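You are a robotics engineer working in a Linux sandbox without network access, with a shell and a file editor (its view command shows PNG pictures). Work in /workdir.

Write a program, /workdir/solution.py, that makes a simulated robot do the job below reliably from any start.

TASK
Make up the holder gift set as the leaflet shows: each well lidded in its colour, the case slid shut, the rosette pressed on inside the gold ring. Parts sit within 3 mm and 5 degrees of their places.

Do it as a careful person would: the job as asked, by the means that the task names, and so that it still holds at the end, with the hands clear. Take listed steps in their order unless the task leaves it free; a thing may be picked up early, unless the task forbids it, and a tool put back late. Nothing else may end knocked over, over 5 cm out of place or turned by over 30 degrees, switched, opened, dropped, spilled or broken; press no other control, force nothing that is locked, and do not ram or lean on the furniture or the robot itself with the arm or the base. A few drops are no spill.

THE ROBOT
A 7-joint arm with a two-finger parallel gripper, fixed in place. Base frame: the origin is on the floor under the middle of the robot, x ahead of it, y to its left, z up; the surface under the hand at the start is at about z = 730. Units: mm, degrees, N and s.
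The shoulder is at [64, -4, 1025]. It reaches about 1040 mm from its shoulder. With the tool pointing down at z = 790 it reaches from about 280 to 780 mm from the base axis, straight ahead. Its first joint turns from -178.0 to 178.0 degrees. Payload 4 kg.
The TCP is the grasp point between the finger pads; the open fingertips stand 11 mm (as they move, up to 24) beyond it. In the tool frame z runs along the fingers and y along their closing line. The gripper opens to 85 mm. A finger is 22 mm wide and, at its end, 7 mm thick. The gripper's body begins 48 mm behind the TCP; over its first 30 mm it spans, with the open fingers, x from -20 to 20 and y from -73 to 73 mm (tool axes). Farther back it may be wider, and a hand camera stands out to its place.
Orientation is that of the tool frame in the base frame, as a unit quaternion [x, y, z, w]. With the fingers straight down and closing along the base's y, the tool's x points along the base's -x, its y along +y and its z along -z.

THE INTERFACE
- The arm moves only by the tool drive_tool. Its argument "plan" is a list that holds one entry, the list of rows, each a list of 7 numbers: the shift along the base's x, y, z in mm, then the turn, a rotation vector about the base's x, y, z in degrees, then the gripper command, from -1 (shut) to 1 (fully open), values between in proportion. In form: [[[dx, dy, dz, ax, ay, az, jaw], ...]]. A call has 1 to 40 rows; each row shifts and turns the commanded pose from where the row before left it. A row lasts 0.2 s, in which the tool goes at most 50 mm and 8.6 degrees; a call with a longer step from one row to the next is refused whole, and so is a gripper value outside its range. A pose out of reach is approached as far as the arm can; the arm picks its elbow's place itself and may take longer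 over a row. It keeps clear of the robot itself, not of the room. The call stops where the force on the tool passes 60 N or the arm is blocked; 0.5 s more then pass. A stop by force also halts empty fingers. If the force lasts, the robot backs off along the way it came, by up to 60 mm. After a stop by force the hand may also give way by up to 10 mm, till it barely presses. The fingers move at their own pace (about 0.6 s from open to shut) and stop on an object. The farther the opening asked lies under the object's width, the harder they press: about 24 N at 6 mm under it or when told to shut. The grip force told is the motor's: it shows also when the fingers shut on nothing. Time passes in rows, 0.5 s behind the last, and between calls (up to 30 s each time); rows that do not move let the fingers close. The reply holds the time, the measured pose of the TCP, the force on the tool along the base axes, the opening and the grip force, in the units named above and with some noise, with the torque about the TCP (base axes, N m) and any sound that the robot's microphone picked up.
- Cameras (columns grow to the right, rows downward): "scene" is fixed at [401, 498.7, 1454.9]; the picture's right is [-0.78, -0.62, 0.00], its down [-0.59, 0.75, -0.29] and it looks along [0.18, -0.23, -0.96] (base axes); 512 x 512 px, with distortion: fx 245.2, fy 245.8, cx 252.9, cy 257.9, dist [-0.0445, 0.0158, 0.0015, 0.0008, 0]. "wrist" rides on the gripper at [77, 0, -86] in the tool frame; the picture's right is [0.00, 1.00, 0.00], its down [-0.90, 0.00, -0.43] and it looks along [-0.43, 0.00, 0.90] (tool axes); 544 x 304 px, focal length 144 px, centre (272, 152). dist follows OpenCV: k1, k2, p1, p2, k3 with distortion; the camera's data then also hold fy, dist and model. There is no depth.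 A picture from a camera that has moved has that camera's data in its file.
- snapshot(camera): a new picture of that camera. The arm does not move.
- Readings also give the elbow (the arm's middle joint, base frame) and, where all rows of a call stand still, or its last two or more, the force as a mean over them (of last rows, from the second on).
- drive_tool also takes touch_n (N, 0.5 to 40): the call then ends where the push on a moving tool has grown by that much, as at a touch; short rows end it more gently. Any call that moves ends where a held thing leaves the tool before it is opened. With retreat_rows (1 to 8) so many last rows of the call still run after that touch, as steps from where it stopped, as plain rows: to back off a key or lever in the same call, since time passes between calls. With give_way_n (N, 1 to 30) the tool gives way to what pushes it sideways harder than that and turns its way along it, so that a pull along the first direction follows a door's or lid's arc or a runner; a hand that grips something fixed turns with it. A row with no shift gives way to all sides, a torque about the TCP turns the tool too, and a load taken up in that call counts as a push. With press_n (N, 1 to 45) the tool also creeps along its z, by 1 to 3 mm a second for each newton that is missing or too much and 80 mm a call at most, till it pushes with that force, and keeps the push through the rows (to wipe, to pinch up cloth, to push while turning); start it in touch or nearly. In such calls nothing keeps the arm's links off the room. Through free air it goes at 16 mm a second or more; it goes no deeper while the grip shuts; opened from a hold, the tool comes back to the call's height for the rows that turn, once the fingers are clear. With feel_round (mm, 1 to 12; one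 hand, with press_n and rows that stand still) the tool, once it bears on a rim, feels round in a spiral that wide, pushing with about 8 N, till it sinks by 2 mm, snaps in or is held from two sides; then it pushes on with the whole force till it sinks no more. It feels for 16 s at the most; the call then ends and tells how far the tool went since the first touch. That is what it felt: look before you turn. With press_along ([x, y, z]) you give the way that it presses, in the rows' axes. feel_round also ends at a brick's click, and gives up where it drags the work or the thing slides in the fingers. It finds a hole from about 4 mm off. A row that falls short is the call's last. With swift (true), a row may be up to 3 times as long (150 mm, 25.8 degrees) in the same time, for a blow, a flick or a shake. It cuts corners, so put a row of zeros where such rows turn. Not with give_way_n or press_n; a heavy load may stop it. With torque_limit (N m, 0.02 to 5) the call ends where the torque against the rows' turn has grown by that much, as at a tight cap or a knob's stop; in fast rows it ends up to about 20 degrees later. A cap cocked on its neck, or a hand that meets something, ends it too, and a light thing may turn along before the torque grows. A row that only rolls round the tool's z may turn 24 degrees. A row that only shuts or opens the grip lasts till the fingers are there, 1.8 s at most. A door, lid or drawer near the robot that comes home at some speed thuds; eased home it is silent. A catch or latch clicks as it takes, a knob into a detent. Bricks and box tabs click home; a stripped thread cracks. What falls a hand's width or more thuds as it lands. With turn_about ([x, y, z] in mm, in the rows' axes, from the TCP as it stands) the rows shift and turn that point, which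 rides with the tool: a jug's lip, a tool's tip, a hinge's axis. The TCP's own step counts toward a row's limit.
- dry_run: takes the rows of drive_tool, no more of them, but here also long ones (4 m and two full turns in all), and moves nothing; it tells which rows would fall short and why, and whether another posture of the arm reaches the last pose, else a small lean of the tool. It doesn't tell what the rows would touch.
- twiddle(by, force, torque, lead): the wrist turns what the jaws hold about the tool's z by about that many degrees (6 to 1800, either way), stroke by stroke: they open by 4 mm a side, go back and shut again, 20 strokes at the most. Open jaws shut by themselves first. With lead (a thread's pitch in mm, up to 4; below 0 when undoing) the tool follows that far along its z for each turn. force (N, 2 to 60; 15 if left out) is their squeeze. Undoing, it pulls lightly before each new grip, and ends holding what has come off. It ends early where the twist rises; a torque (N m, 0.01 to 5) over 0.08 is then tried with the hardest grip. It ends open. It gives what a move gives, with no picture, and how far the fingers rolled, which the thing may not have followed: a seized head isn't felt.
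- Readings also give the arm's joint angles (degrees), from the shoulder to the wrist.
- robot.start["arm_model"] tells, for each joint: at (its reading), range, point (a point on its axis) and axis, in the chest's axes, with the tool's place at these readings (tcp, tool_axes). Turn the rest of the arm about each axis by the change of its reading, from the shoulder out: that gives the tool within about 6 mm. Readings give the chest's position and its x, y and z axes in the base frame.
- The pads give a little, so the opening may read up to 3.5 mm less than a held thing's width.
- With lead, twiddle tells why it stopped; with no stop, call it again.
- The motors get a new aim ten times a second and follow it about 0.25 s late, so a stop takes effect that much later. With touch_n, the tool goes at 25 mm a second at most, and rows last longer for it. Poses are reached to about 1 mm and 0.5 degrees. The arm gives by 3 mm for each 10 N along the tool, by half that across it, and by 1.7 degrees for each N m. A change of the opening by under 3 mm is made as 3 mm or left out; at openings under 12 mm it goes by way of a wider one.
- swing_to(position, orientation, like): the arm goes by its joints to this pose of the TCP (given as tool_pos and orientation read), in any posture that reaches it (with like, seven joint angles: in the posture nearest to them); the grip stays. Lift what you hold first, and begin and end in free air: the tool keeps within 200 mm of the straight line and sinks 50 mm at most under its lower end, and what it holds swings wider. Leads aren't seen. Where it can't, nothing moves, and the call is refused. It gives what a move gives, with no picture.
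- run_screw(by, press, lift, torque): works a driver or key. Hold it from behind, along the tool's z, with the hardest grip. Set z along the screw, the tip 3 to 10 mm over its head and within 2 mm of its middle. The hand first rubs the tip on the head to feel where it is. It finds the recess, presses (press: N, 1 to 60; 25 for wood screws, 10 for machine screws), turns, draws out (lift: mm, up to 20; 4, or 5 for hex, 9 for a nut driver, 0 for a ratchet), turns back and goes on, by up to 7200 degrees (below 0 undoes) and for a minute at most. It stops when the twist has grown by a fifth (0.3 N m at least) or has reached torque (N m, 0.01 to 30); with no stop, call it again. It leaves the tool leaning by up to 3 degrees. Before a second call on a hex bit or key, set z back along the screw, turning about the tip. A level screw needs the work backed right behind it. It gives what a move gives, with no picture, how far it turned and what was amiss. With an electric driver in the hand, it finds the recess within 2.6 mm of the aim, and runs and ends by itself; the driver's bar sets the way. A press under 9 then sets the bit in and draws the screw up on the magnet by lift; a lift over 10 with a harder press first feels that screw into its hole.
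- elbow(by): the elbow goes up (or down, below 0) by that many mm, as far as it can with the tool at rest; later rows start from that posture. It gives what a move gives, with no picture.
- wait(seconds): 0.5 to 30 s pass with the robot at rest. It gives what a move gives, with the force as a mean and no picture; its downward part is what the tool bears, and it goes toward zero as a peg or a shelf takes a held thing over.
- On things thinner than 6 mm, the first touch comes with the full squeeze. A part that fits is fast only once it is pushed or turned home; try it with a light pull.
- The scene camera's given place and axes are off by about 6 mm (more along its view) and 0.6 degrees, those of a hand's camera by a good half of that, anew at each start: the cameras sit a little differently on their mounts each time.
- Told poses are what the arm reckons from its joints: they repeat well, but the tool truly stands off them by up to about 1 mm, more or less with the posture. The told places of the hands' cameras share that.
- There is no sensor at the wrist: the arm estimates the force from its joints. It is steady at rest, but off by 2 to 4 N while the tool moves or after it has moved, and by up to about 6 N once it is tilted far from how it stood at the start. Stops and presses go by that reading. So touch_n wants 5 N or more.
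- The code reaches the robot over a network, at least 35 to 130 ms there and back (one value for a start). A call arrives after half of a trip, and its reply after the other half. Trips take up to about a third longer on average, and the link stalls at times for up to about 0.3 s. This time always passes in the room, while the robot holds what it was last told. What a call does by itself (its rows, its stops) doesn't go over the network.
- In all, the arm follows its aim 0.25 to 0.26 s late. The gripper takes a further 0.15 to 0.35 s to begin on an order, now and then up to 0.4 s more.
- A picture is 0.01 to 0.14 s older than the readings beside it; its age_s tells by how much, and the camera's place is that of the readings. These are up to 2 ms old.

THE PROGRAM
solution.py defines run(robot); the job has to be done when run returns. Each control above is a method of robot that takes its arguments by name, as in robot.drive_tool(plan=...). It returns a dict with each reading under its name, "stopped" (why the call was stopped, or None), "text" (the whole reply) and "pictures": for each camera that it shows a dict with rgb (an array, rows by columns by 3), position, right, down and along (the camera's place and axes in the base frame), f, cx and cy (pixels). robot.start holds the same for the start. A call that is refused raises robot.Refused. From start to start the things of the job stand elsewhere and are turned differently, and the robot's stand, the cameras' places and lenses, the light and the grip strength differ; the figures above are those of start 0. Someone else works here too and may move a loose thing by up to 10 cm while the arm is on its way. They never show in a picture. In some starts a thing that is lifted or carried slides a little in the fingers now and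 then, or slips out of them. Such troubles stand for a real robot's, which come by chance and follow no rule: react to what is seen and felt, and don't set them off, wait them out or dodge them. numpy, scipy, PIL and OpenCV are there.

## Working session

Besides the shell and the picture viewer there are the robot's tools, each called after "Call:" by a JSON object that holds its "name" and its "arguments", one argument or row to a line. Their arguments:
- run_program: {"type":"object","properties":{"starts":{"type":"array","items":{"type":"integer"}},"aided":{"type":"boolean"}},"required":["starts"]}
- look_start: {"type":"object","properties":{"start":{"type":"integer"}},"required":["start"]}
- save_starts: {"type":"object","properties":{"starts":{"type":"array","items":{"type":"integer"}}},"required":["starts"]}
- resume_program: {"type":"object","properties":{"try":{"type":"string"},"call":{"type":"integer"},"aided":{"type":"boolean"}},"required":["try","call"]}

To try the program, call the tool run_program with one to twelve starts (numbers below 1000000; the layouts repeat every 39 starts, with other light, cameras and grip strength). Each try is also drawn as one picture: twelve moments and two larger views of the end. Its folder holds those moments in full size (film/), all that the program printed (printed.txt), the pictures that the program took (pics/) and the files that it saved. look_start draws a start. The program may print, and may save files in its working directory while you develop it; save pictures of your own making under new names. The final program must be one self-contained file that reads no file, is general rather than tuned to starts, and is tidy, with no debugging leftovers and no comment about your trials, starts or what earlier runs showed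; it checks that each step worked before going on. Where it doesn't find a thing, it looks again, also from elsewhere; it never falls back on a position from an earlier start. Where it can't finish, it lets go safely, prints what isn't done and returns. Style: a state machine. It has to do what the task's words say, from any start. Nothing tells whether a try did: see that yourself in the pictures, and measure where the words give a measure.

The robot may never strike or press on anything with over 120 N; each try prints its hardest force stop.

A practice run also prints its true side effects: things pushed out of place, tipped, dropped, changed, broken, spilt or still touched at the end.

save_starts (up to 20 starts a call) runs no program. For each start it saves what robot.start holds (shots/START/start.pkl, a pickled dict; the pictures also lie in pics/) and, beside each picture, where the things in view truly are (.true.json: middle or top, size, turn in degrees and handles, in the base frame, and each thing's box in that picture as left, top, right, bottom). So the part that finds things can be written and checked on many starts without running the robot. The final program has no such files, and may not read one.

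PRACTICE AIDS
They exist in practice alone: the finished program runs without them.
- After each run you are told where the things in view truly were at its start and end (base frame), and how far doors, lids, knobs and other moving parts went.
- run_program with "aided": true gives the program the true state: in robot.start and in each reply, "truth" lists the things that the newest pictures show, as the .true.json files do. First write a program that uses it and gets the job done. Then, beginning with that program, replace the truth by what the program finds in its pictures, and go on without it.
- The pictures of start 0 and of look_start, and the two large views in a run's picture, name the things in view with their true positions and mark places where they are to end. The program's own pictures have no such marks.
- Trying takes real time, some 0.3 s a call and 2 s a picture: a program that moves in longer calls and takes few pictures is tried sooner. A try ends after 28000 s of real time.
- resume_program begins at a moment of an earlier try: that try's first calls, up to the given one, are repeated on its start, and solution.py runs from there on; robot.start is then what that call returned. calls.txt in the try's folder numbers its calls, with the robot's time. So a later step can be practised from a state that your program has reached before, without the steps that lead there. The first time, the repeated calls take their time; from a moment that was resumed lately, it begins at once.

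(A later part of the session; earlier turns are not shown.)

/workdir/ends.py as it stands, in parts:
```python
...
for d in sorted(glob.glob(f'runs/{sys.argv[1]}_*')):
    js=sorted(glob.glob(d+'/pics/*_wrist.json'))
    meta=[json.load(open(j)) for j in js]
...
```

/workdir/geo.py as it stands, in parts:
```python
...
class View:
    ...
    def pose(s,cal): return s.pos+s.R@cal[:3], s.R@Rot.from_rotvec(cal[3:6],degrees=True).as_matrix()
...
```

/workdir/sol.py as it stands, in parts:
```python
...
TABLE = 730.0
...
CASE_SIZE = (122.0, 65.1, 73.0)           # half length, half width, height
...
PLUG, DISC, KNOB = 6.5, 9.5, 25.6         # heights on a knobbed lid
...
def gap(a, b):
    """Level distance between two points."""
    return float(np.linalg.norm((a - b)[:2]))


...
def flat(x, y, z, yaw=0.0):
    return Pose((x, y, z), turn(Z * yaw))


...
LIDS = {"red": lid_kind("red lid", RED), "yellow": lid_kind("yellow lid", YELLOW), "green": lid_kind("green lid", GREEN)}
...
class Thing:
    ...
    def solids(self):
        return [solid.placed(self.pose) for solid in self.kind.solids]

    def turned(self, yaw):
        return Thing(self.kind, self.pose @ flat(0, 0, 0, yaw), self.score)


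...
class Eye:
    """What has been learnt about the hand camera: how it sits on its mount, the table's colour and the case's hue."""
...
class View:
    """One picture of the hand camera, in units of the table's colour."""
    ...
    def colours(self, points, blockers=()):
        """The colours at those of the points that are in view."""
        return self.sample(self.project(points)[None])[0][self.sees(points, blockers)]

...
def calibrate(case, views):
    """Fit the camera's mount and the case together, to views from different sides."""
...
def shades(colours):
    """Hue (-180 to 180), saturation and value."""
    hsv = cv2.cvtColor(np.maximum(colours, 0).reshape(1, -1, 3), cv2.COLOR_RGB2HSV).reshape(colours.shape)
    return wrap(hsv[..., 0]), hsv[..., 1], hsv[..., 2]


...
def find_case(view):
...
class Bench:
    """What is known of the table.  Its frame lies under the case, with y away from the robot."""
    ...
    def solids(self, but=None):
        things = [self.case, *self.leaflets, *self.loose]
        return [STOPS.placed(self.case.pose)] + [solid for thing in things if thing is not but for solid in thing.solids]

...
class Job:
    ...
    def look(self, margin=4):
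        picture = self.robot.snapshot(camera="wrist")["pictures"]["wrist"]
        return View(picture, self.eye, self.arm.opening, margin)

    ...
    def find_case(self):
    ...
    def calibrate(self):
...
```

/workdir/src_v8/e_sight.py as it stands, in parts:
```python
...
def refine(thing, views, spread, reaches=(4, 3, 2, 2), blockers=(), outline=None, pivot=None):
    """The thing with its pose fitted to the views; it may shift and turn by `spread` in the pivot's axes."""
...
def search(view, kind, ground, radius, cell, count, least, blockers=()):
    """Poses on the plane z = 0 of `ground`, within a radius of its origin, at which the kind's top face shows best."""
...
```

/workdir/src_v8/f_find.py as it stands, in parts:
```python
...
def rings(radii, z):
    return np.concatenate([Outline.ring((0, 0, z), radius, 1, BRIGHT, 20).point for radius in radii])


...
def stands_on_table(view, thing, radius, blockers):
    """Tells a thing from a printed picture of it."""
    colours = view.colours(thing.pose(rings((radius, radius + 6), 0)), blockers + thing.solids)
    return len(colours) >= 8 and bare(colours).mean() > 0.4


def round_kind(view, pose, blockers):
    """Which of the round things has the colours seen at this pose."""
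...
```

View /workdir/tmp.png

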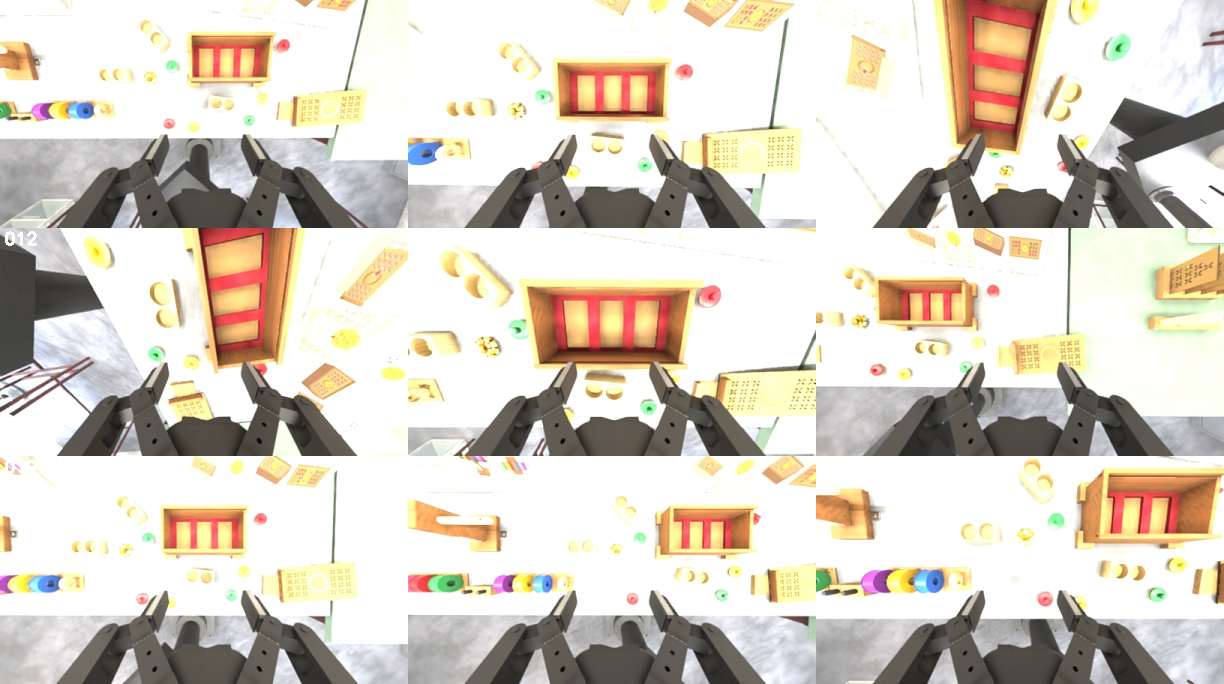

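```bash
cd /workdir && python3 - <<'E'
import glob,json,cv2,numpy as np
res={}
for d in sorted(glob.glob('runs/*_start*')):
    s=d.split('start')[1]
    f=sorted(glob.glob(d+'/pics/*_wrist.png'))
    if s in res or len(f)<12 or not f[0].endswith('000_wrist.png') or not f[1].endswith('004_wrist.png'): continue
    a=cv2.imread(f[7])[40:170]
    res[s]=(np.median(a.reshape(-1,3),0),(a.max(2)>=250).mean())
v=sorted(res.items(),key=lambda kv:-kv[1][0].max())
print(len(v)); print([(k,m.astype(int).tolist(),round(float(s),2)) for k,(m,s) in v[:9]]); print([(k,m.astype(int).tolist()) for k,(m,s) in v[-4:]]); print(np.percentile([m[1] for k,(m,s) in v],[5,25,50,75,95]))
d='runs/128_start10055'
a=cv2.imread(d+'/pics/014_wrist.png'); b=cv2.imread(d+'/pics/000_scene.png')
print(np.median(b.reshape(-1,3),0))
cv2.imwrite('tmp.png',np.hstack([cv2.resize(a,None,fx=1.684,fy=1.684,interpolation=cv2.INTER_CUBIC)[:512],b]))
E
```

```text
190
[('10055', [255, 255, 255], 0.91), ('9032', [128, 152, 188], 0.03), ('102', [170, 185, 185], 0.04), ('8050', [168, 182, 180], 0.02), ('3004', [167, 181, 181], 0.04), ('3007', [166, 178, 181], 0.01), ('8063', [167, 181, 178], 0.02), ('5023', [163, 178, 176], 0.01), ('10058', [169, 177, 172], 0.02)]
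[('5019', [110, 117, 112]), ('2002', [110, 116, 116]), ('9019', [104, 115, 115]), ('8', [75, 86, 85])]
[124.45 137.   146.   157.   172.55]
[120. 129. 124.]
```

View /workdir/tmp.png

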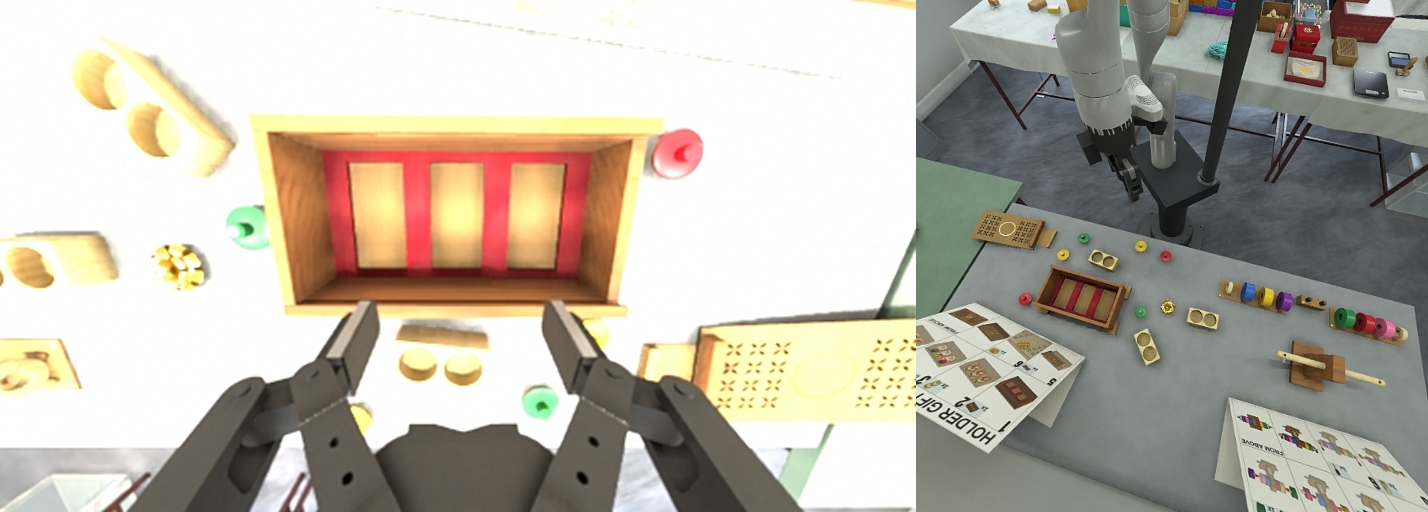

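```bash
cd /workdir; cat > seq.py <<'E'
"""seq.py RUNDIR FROM TO [cols]: the wrist pictures between two calls."""
import sys,glob,json,cv2,numpy as np
d='runs/'+sys.argv[1]; a,b=int(sys.argv[2]),int(sys.argv[3]); n=int(sys.argv[4]) if len(sys.argv)>4 else 3
js=sorted(glob.glob(d+'/pics/*_wrist.json'))[1:]
snaps=[int(l.split()[0]) for l in open(d+'/calls.txt') if 'snapshot' in l]
ims=[]; w=1400//n
for j,c in zip(js,snaps):
    if a<=c<=b:
        im=cv2.resize(cv2.imread(j[:-4]+'png'),(w,w*304//544),interpolation=cv2.INTER_AREA); cv2.putText(im,str(c),(4,16),0,0.55,(255,0,255),2); ims.append(im)
while len(ims)%n: ims.append(ims[0]*0)
cv2.imwrite('tmp.png',np.vstack([np.hstack(ims[i:i+n]) for i in range(0,len(ims),n)]))
E
python3 seq.py 128_start10047 78 100 3; cp tmp.png m.png; python3 seq.py 128_start10058 196 249 4
```

```text
(no output)
```

View /workdir/m.png

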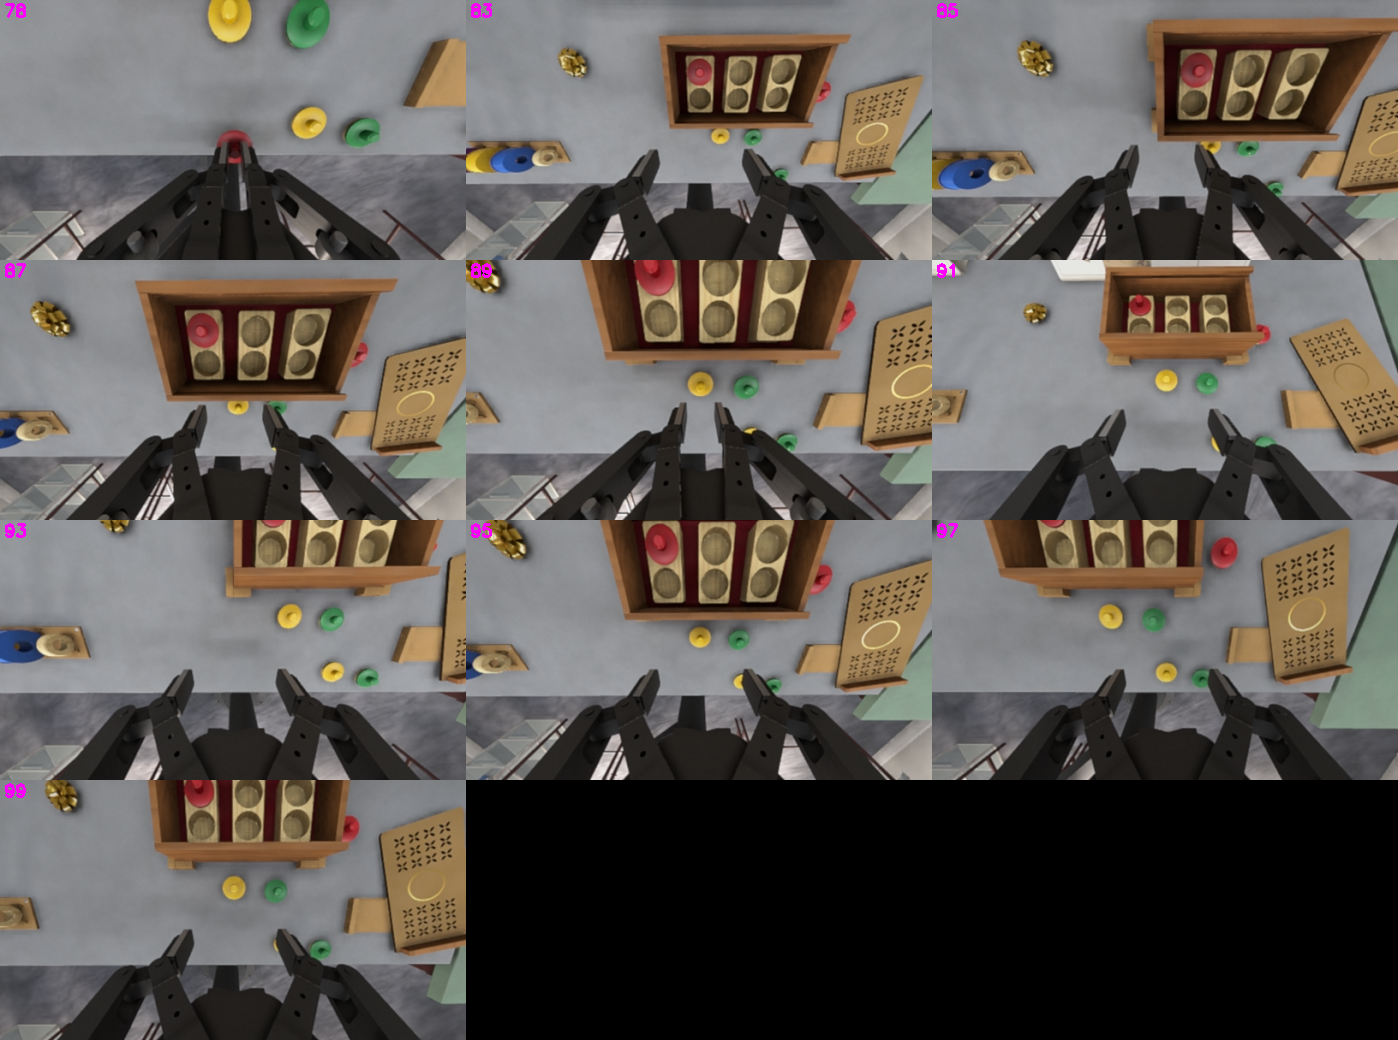

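View /workdir/tmp.png

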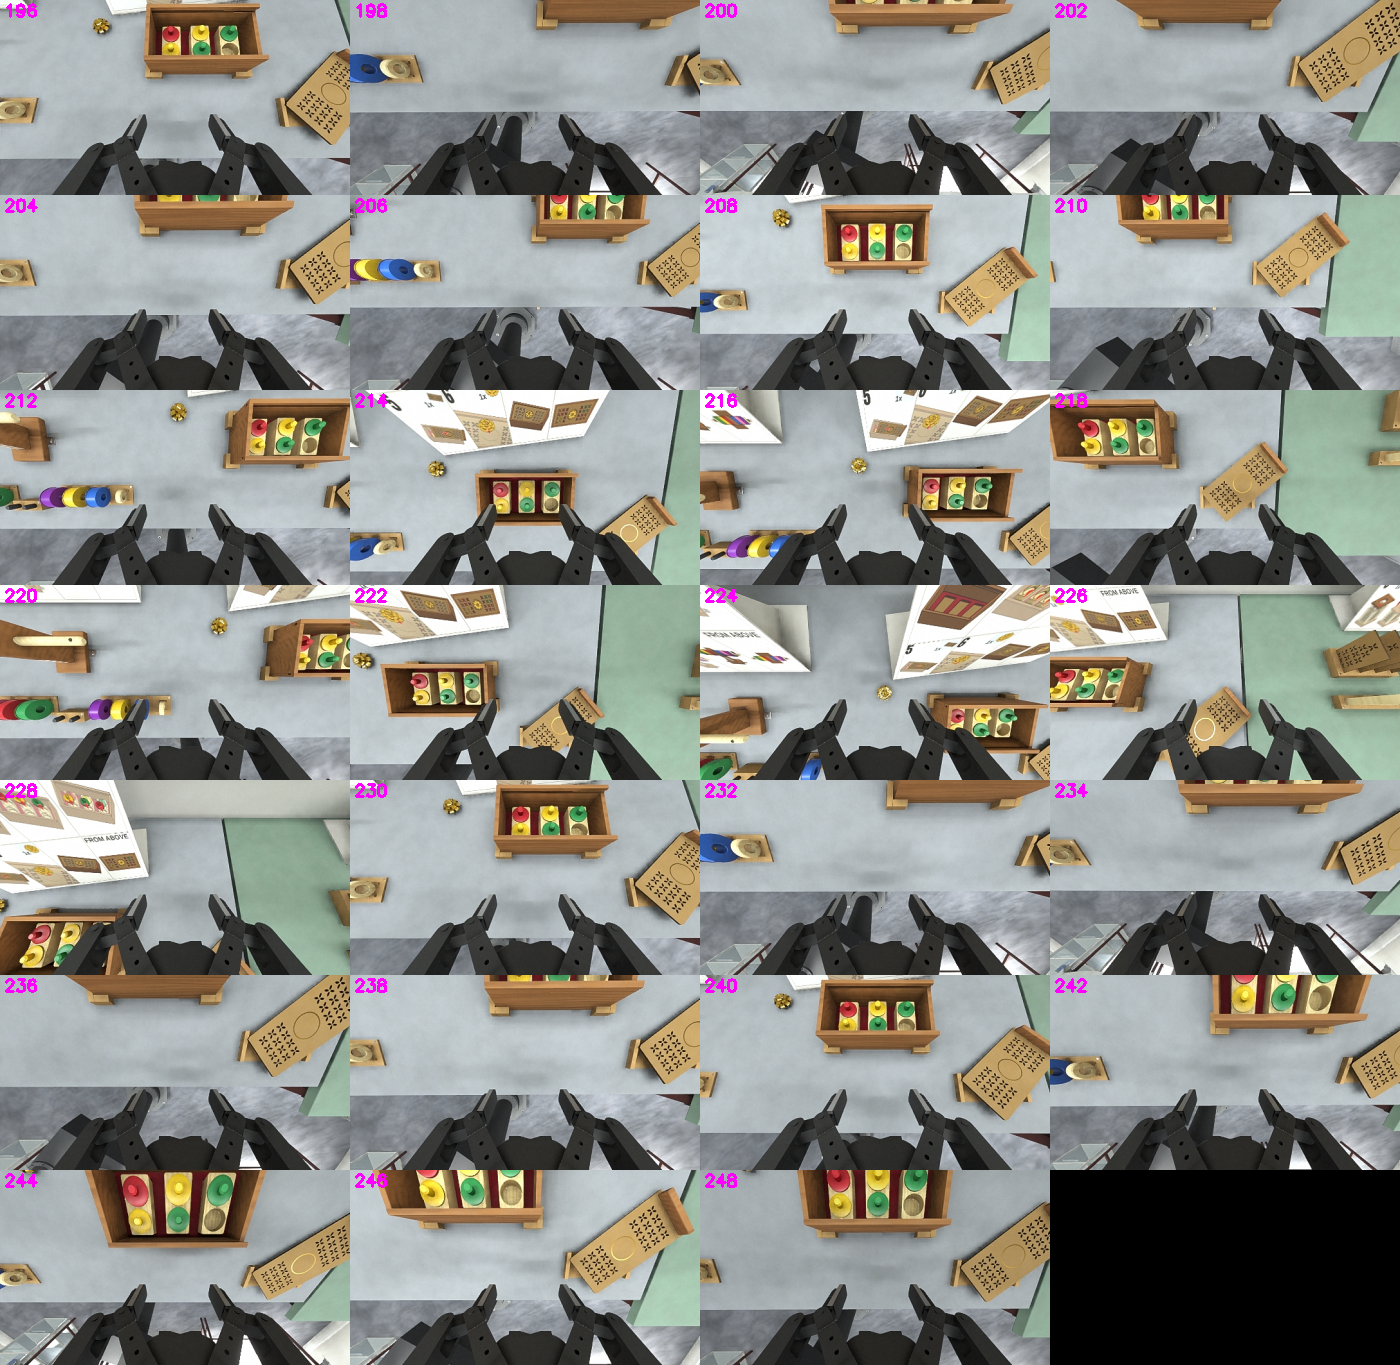

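```bash
cd /workdir; sed -n '178,197p' runs/128_start10058/calls.txt | tr '\n' ';'; python3 seq.py 128_start10058 176 195 3; cat > off.py <<'E'
"""Offline views of a try of the final build."""
from sol import *
import glob,json
np.set_printoptions(suppress=True,precision=2,linewidth=160)
def load(run):
    d='runs/'+run; js=sorted(glob.glob(d+'/pics/*_wrist.json'))[1:]
    snaps=[int(l.split()[0]) for l in open(d+'/calls.txt') if 'snapshot' in l]
    P={}
    for j,c in zip(js,snaps):
        m=json.load(open(j)); m['rgb']=cv2.imread(j[:-4]+'png')[...,::-1].copy(); P[c]=m
    eye=Eye(); ks=list(P); v=View(P[ks[0]],eye,85,4); case=find_case(v); eye.grey=v.grey
    views=[View(P[k],eye,85,4) for k in ks[1:5]]
    case,mount=max((calibrate(case.turned(yaw),views) for yaw in (0,180)),key=lambda f:f[0].score)
    eye.mount=mount; bench=Bench(case)
    rim=case.pose([(x,y,CASE_SIZE[2]) for x in range(-110,111,10) for y in (-60,60)]); eye.case_hue=np.median(shades(views[0].colours(rim))[0])
    return P,eye,bench
E
sed -n '/^def round_kind/,/^def centre_rosette/p' src/f_find.py | head -64
```

```text
178 310.0 s drive_tool;179 312.2 s drive_tool;180 312.2 s snapshot;181 314.2 s drive_tool;182 314.3 s snapshot;183 318.2 s drive_tool;184 318.2 s snapshot;185 319.3 s drive_tool;186 321.6 s drive_tool;187 323.4 s drive_tool;188 325.1 s drive_tool;189 325.2 s snapshot;190 326.9 s drive_tool;191 328.7 s drive_tool;192 330.4 s drive_tool;193 332.2 s drive_tool;194 332.3 s snapshot;195 335.4 s drive_tool;196 335.5 s snapshot;197 337.6 s drive_tool;def round_kind(view, pose, blockers):
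    """Which of the round things has the colours seen at this pose."""
    points = pose(rings((10, 13, 16), DISC))
    colours = view.colours(points, blockers)
    if len(colours) < 20:
        return None
    hue, saturation, value = shades(colours)
    roughness = np.median(np.abs(np.diff(value)) / np.maximum(value[1:] + value[:-1], 0.01) * 2)
    hue, saturation, value = np.median([hue, saturation, value], axis=1)
    if -18 < hue < 12 and saturation > 0.4 and value > 0.6:
        return LIDS["red"]
    if 105 < hue < 165 and saturation > 0.24:
        return LIDS["green"]
    if 39 < hue < 62 and saturation > 0.5 and roughness < 0.075 and value > 0.8:
        return LIDS["yellow"]
    if 35.5 < hue < 50 and saturation > 0.45 and roughness > 0.085:
        return ROSETTE
    return None


def find_lids(view, ground, radius, blockers):
    lids = []
    for kind in LIDS.values():
        for guess in search(view, kind, ground, radius, 2.0, 12, 0.55, blockers):
            lid = refine(guess, [view], (5, 5, 0, 0, 0, 0), (3, 2, 2), blockers, kind.face)
            if lid.score > 0.55 and round_kind(view, lid.pose, blockers + lid.solids[:1]) is kind:
                lids.append(lid)
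    return [lid for lid in lids if stands_on_table(view, lid, 32, blockers)]


def off_colour(image, background):
    """How far the colour, whatever its brightness, is from that of the pixels marked as background."""
    tone = image / np.maximum(image.sum(2, keepdims=True), 0.05)
    return np.linalg.norm(tone - np.median(tone[background], axis=0), axis=2)


def centre_rosette(view, rosette):
```

View /workdir/tmp.png

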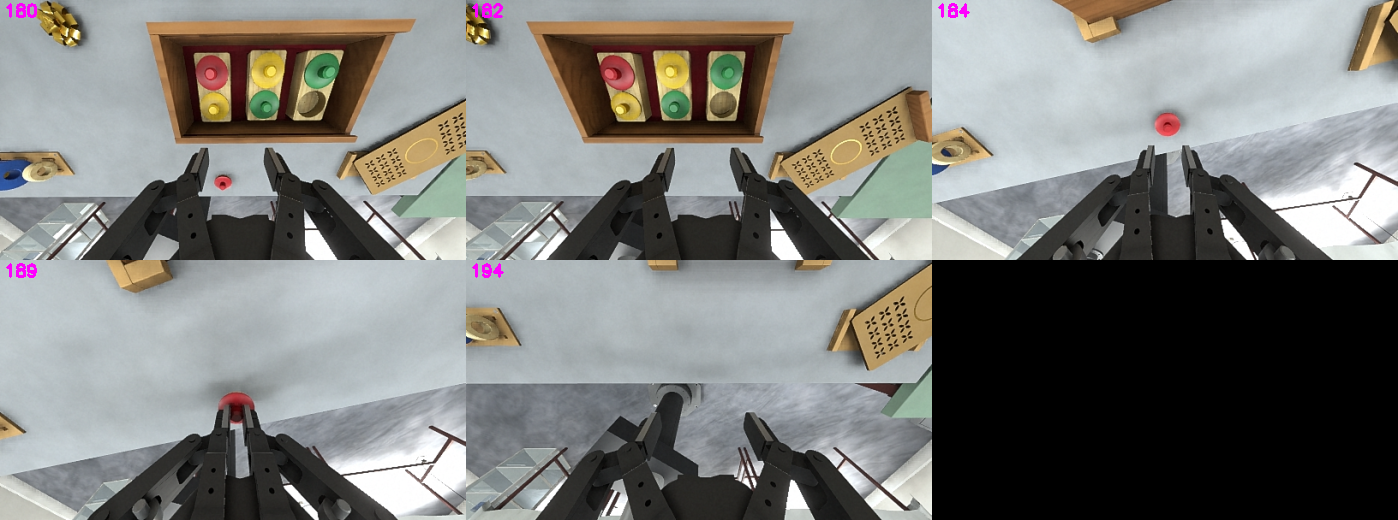

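```bash
cd /workdir && cat > t32.py <<'E'
from off import *
P,eye,bench=load('128_start10047')
print(bench.case.pose.p,bench.case.score,eye.mount)
kind=LIDS['yellow']
for c,op in ((89,30),(91,85),(95,85),(99,85)):
    v=View(P[c],eye,op,4); g=flat(466,398,TABLE)
    for guess in search(v,kind,g,130,2.0,12,0.55,bench.bulk):
        lid=refine(guess,[v],(5,5,0,0,0,0),(3,2,2),bench.bulk,kind.face)
        col=v.colours(lid.pose(rings((10,13,16),DISC)),bench.bulk+lid.solids[:1])
        if len(col)<20: continue
        h,s,val=shades(col); rough=np.median(np.abs(np.diff(val))/np.maximum(val[1:]+val[:-1],0.01)*2)
        k=round_kind(v,lid.pose,bench.bulk+lid.solids[:1])
        if gap(lid.pose.p,g.p)<20: print(c,lid.pose.p,round(lid.score,2),np.median([h,s,val],axis=1),round(rough,3),k and k.name,stands_on_table(v,lid,32,bench.bulk))
E
python3 t32.py; sed -n '/^def stands_on_table/,/^def /p;/^def bare/,/^def /p' src/f_find.py; sed -n '/^class View/,/def project/p' src/e_sight.py
```

```text
[560.63 462.28 730.  ] 0.6655082536924414 [-1.3   0.92 -4.21  0.32 -0.23  0.27]
89 [465.41 397.97 730.  ] 1.0 [38.39  0.72  1.29] 0.023 None True
91 [466.49 398.3  730.  ] 1.0 [41.29  0.73  1.59] 0.017 yellow lid True
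95 [465.61 397.85 730.  ] 1.0 [38.47  0.72  1.3 ] 0.043 None True
99 [465.9  398.31 730.  ] 1.0 [39.24  0.71  1.35] 0.018 yellow lid True
def bare(colours):
    _, saturation, value = shades(colours)
    return (saturation < 0.15) & (value > 0.55) & (value < 1.2)


def stands_on_table(view, thing, radius, blockers):
def stands_on_table(view, thing, radius, blockers):
    """Tells a thing from a printed picture of it."""
    colours = view.colours(thing.pose(rings((radius, radius + 6), 0)), blockers + thing.solids)
    return len(colours) >= 8 and bare(colours).mean() > 0.4


def round_kind(view, pose, blockers):
class View:
    """One picture of the hand camera, in units of the table's colour."""

    def __init__(self, picture, eye, opening, margin=4):
        axes = np.array([picture["right"], picture["down"], picture["along"]], float).T
        self.told = Pose(picture["position"], Rotation.from_matrix(axes).as_matrix())
        self.hand = self.told @ CAMERA.inverse()
        self.eye, self.f = eye, picture["f"]
        self.centre = np.array([picture["cx"], picture["cy"]]) - 0.5
        self.clear = np.zeros(picture["rgb"].shape[:2], np.uint8)
        self.clear[3:-30, 3:-3] = 1
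        for link in fingers(opening) + HAND_BODY[:1]:
            self.block_out(link.placed(self.hand), margin)
        rgb = picture["rgb"].astype(np.float32)
        self.grey = self.table_colour(rgb) if eye.grey is None else eye.grey
        self.image = rgb / self.grey

    @property
    def camera(self):
        return self.told.nudged(self.eye.mount)

    def table_colour(self, rgb):
        """The commonest plain colour on the upper half of the picture."""
        pixels = rgb[:len(rgb) // 2:3, ::3].reshape(-1, 3)
        colour = np.median(pixels, axis=0)
        for spread in (0.3, 0.2, 0.12):
            near = np.abs(pixels / np.maximum(colour, 1) - 1).max(1) < spread
            colour = np.median(pixels[near], axis=0) if near.any() else colour
        return np.maximum(colour, 1)

    def pixels(self, local):
        """Where points given in the camera's frame show."""
        return self.f * local[..., :2] / np.maximum(local[..., 2:], 1.0) + self.centre

    def project(self, points):
```

```bash
cd /workdir && wc -l src/*.py && grep -n "def round_kind" -A32 src/f_find.py
```

```text
    35 src/a_head.py
    96 src/b_geom.py
   109 src/c_arm.py
   217 src/d_shapes.py
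   192 src/e_sight.py
   203 src/f_find.py
   144 src/f_strays.py
   375 src/g_plan.py
   865 src/h_job.py
  2236 total
80:def round_kind(view, pose, blockers):
81-    """Which of the round things has the colours seen at this pose."""
82-    points = pose(rings((10, 13, 16), DISC))
83-    colours = view.colours(points, blockers)
84-    if len(colours) < 20:
85-        return None
86-    hue, saturation, value = shades(colours)
87-    roughness = np.median(np.abs(np.diff(value)) / np.maximum(value[1:] + value[:-1], 0.01) * 2)
88-    hue, saturation, value = np.median([hue, saturation, value], axis=1)
89-    if -18 < hue < 12 and saturation > 0.4 and value > 0.6:
90-        return LIDS["red"]
91-    if 105 < hue < 165 and saturation > 0.24:
92-        return LIDS["green"]
93-    if 39 < hue < 62 and saturation > 0.5 and roughness < 0.075 and value > 0.8:
94-        return LIDS["yellow"]
95-    if 35.5 < hue < 50 and saturation > 0.45 and roughness > 0.085:
96-        return ROSETTE
97-    return None
98-
99-
100-def find_lids(view, ground, radius, blockers):
101-    lids = []
102-    for kind in LIDS.values():
103-        for guess in search(view, kind, ground, radius, 2.0, 12, 0.55, blockers):
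104-            lid = refine(guess, [view], (5, 5, 0, 0, 0, 0), (3, 2, 2), blockers, kind.face)
105-            if lid.score > 0.55 and round_kind(view, lid.pose, blockers + lid.solids[:1]) is kind:
106-                lids.append(lid)
107-    return [lid for lid in lids if stands_on_table(view, lid, 32, blockers)]
108-
109-
110-def off_colour(image, background):
111-    """How far the colour, whatever its brightness, is from that of the pixels marked as background."""
112-    tone = image / np.maximum(image.sum(2, keepdims=True), 0.05)
```

```bash
cd /workdir && grep -n "    def \|^def \|^class " src/h_job.py
```

```text
20:class Step:
23:    def __init__(self, name, kind, place, base=None):
28:    def attempt(self):
34:def leaflet_steps():
43:class GiveUp(Exception):
47:class Lost(Exception):
51:class Job:
54:    def __init__(self, robot):
67:    def run(self):
84:    def look(self, margin=4):
88:    def check_grip(self):
94:    def go(self, *goals, **options):
106:    def right_arm(self):
119:    def rise(self, height):
122:    def travel(self, goal, height=TRAVEL):
124:        def lifted(pose):
127:        def drawn_in(pose, limit):
138:    def ferry(self, goal):
145:    def look_from(self, x, y, height, pitch=0.0):
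151:    def look_at(self, point, height, pitch=0.0):
161:    def ease(self, hand):
164:    def lower(self, depth, force=7):
168:    def let_go(self):
175:    def wanted(self):
178:    def placed(self, but=None):
181:    def solids(self, but=None):
184:    def place_of(self, step):
193:    def goals(self):
204:    def plan(self, thing):
207:        def onward(hold):
212:    def case_shift(self, views, blockers):
219:    def held(self, view):
247:    def find_case(self):
263:    def calibrate(self):
277:    def survey(self):
286:    def choose(self):
304:    def hunt(self):
317:    def recover(self):
333:    def sight_target(self, view):
348:    def approach(self):
363:    def haul(self):
382:    def lift_out(self):
393:    def take(self, clear):
413:    def grasp(self):
419:    def carry(self):
436:    def rest(self):
458:    def seat(self):
482:    def verify(self, step):
500:    def inspect(self):
503:    def review(self):
517:    def find_stray(self, spot):
529:    def examine(self):
536:    def rescue(self):
554:    def uncock(self):
565:    def lay(self):
587:    def draw_cover(self):
596:    def insert(self):
618:    def slide(self):
635:    def shut(self):
646:    def reach_lip(self):
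658:    def check_top(self):
680:    def herd(self):
707:    def shove(self, start, end):
723:    def bite(self):
734:    def clings(self):
743:    def pinch(self):
759:    def stick(self):
777:    def release(self):
792:    def judge_rosette(self, view):
810:    def nudge(self):
838:    def press(self):
856:    def finish(self):
864:def run(robot):
```

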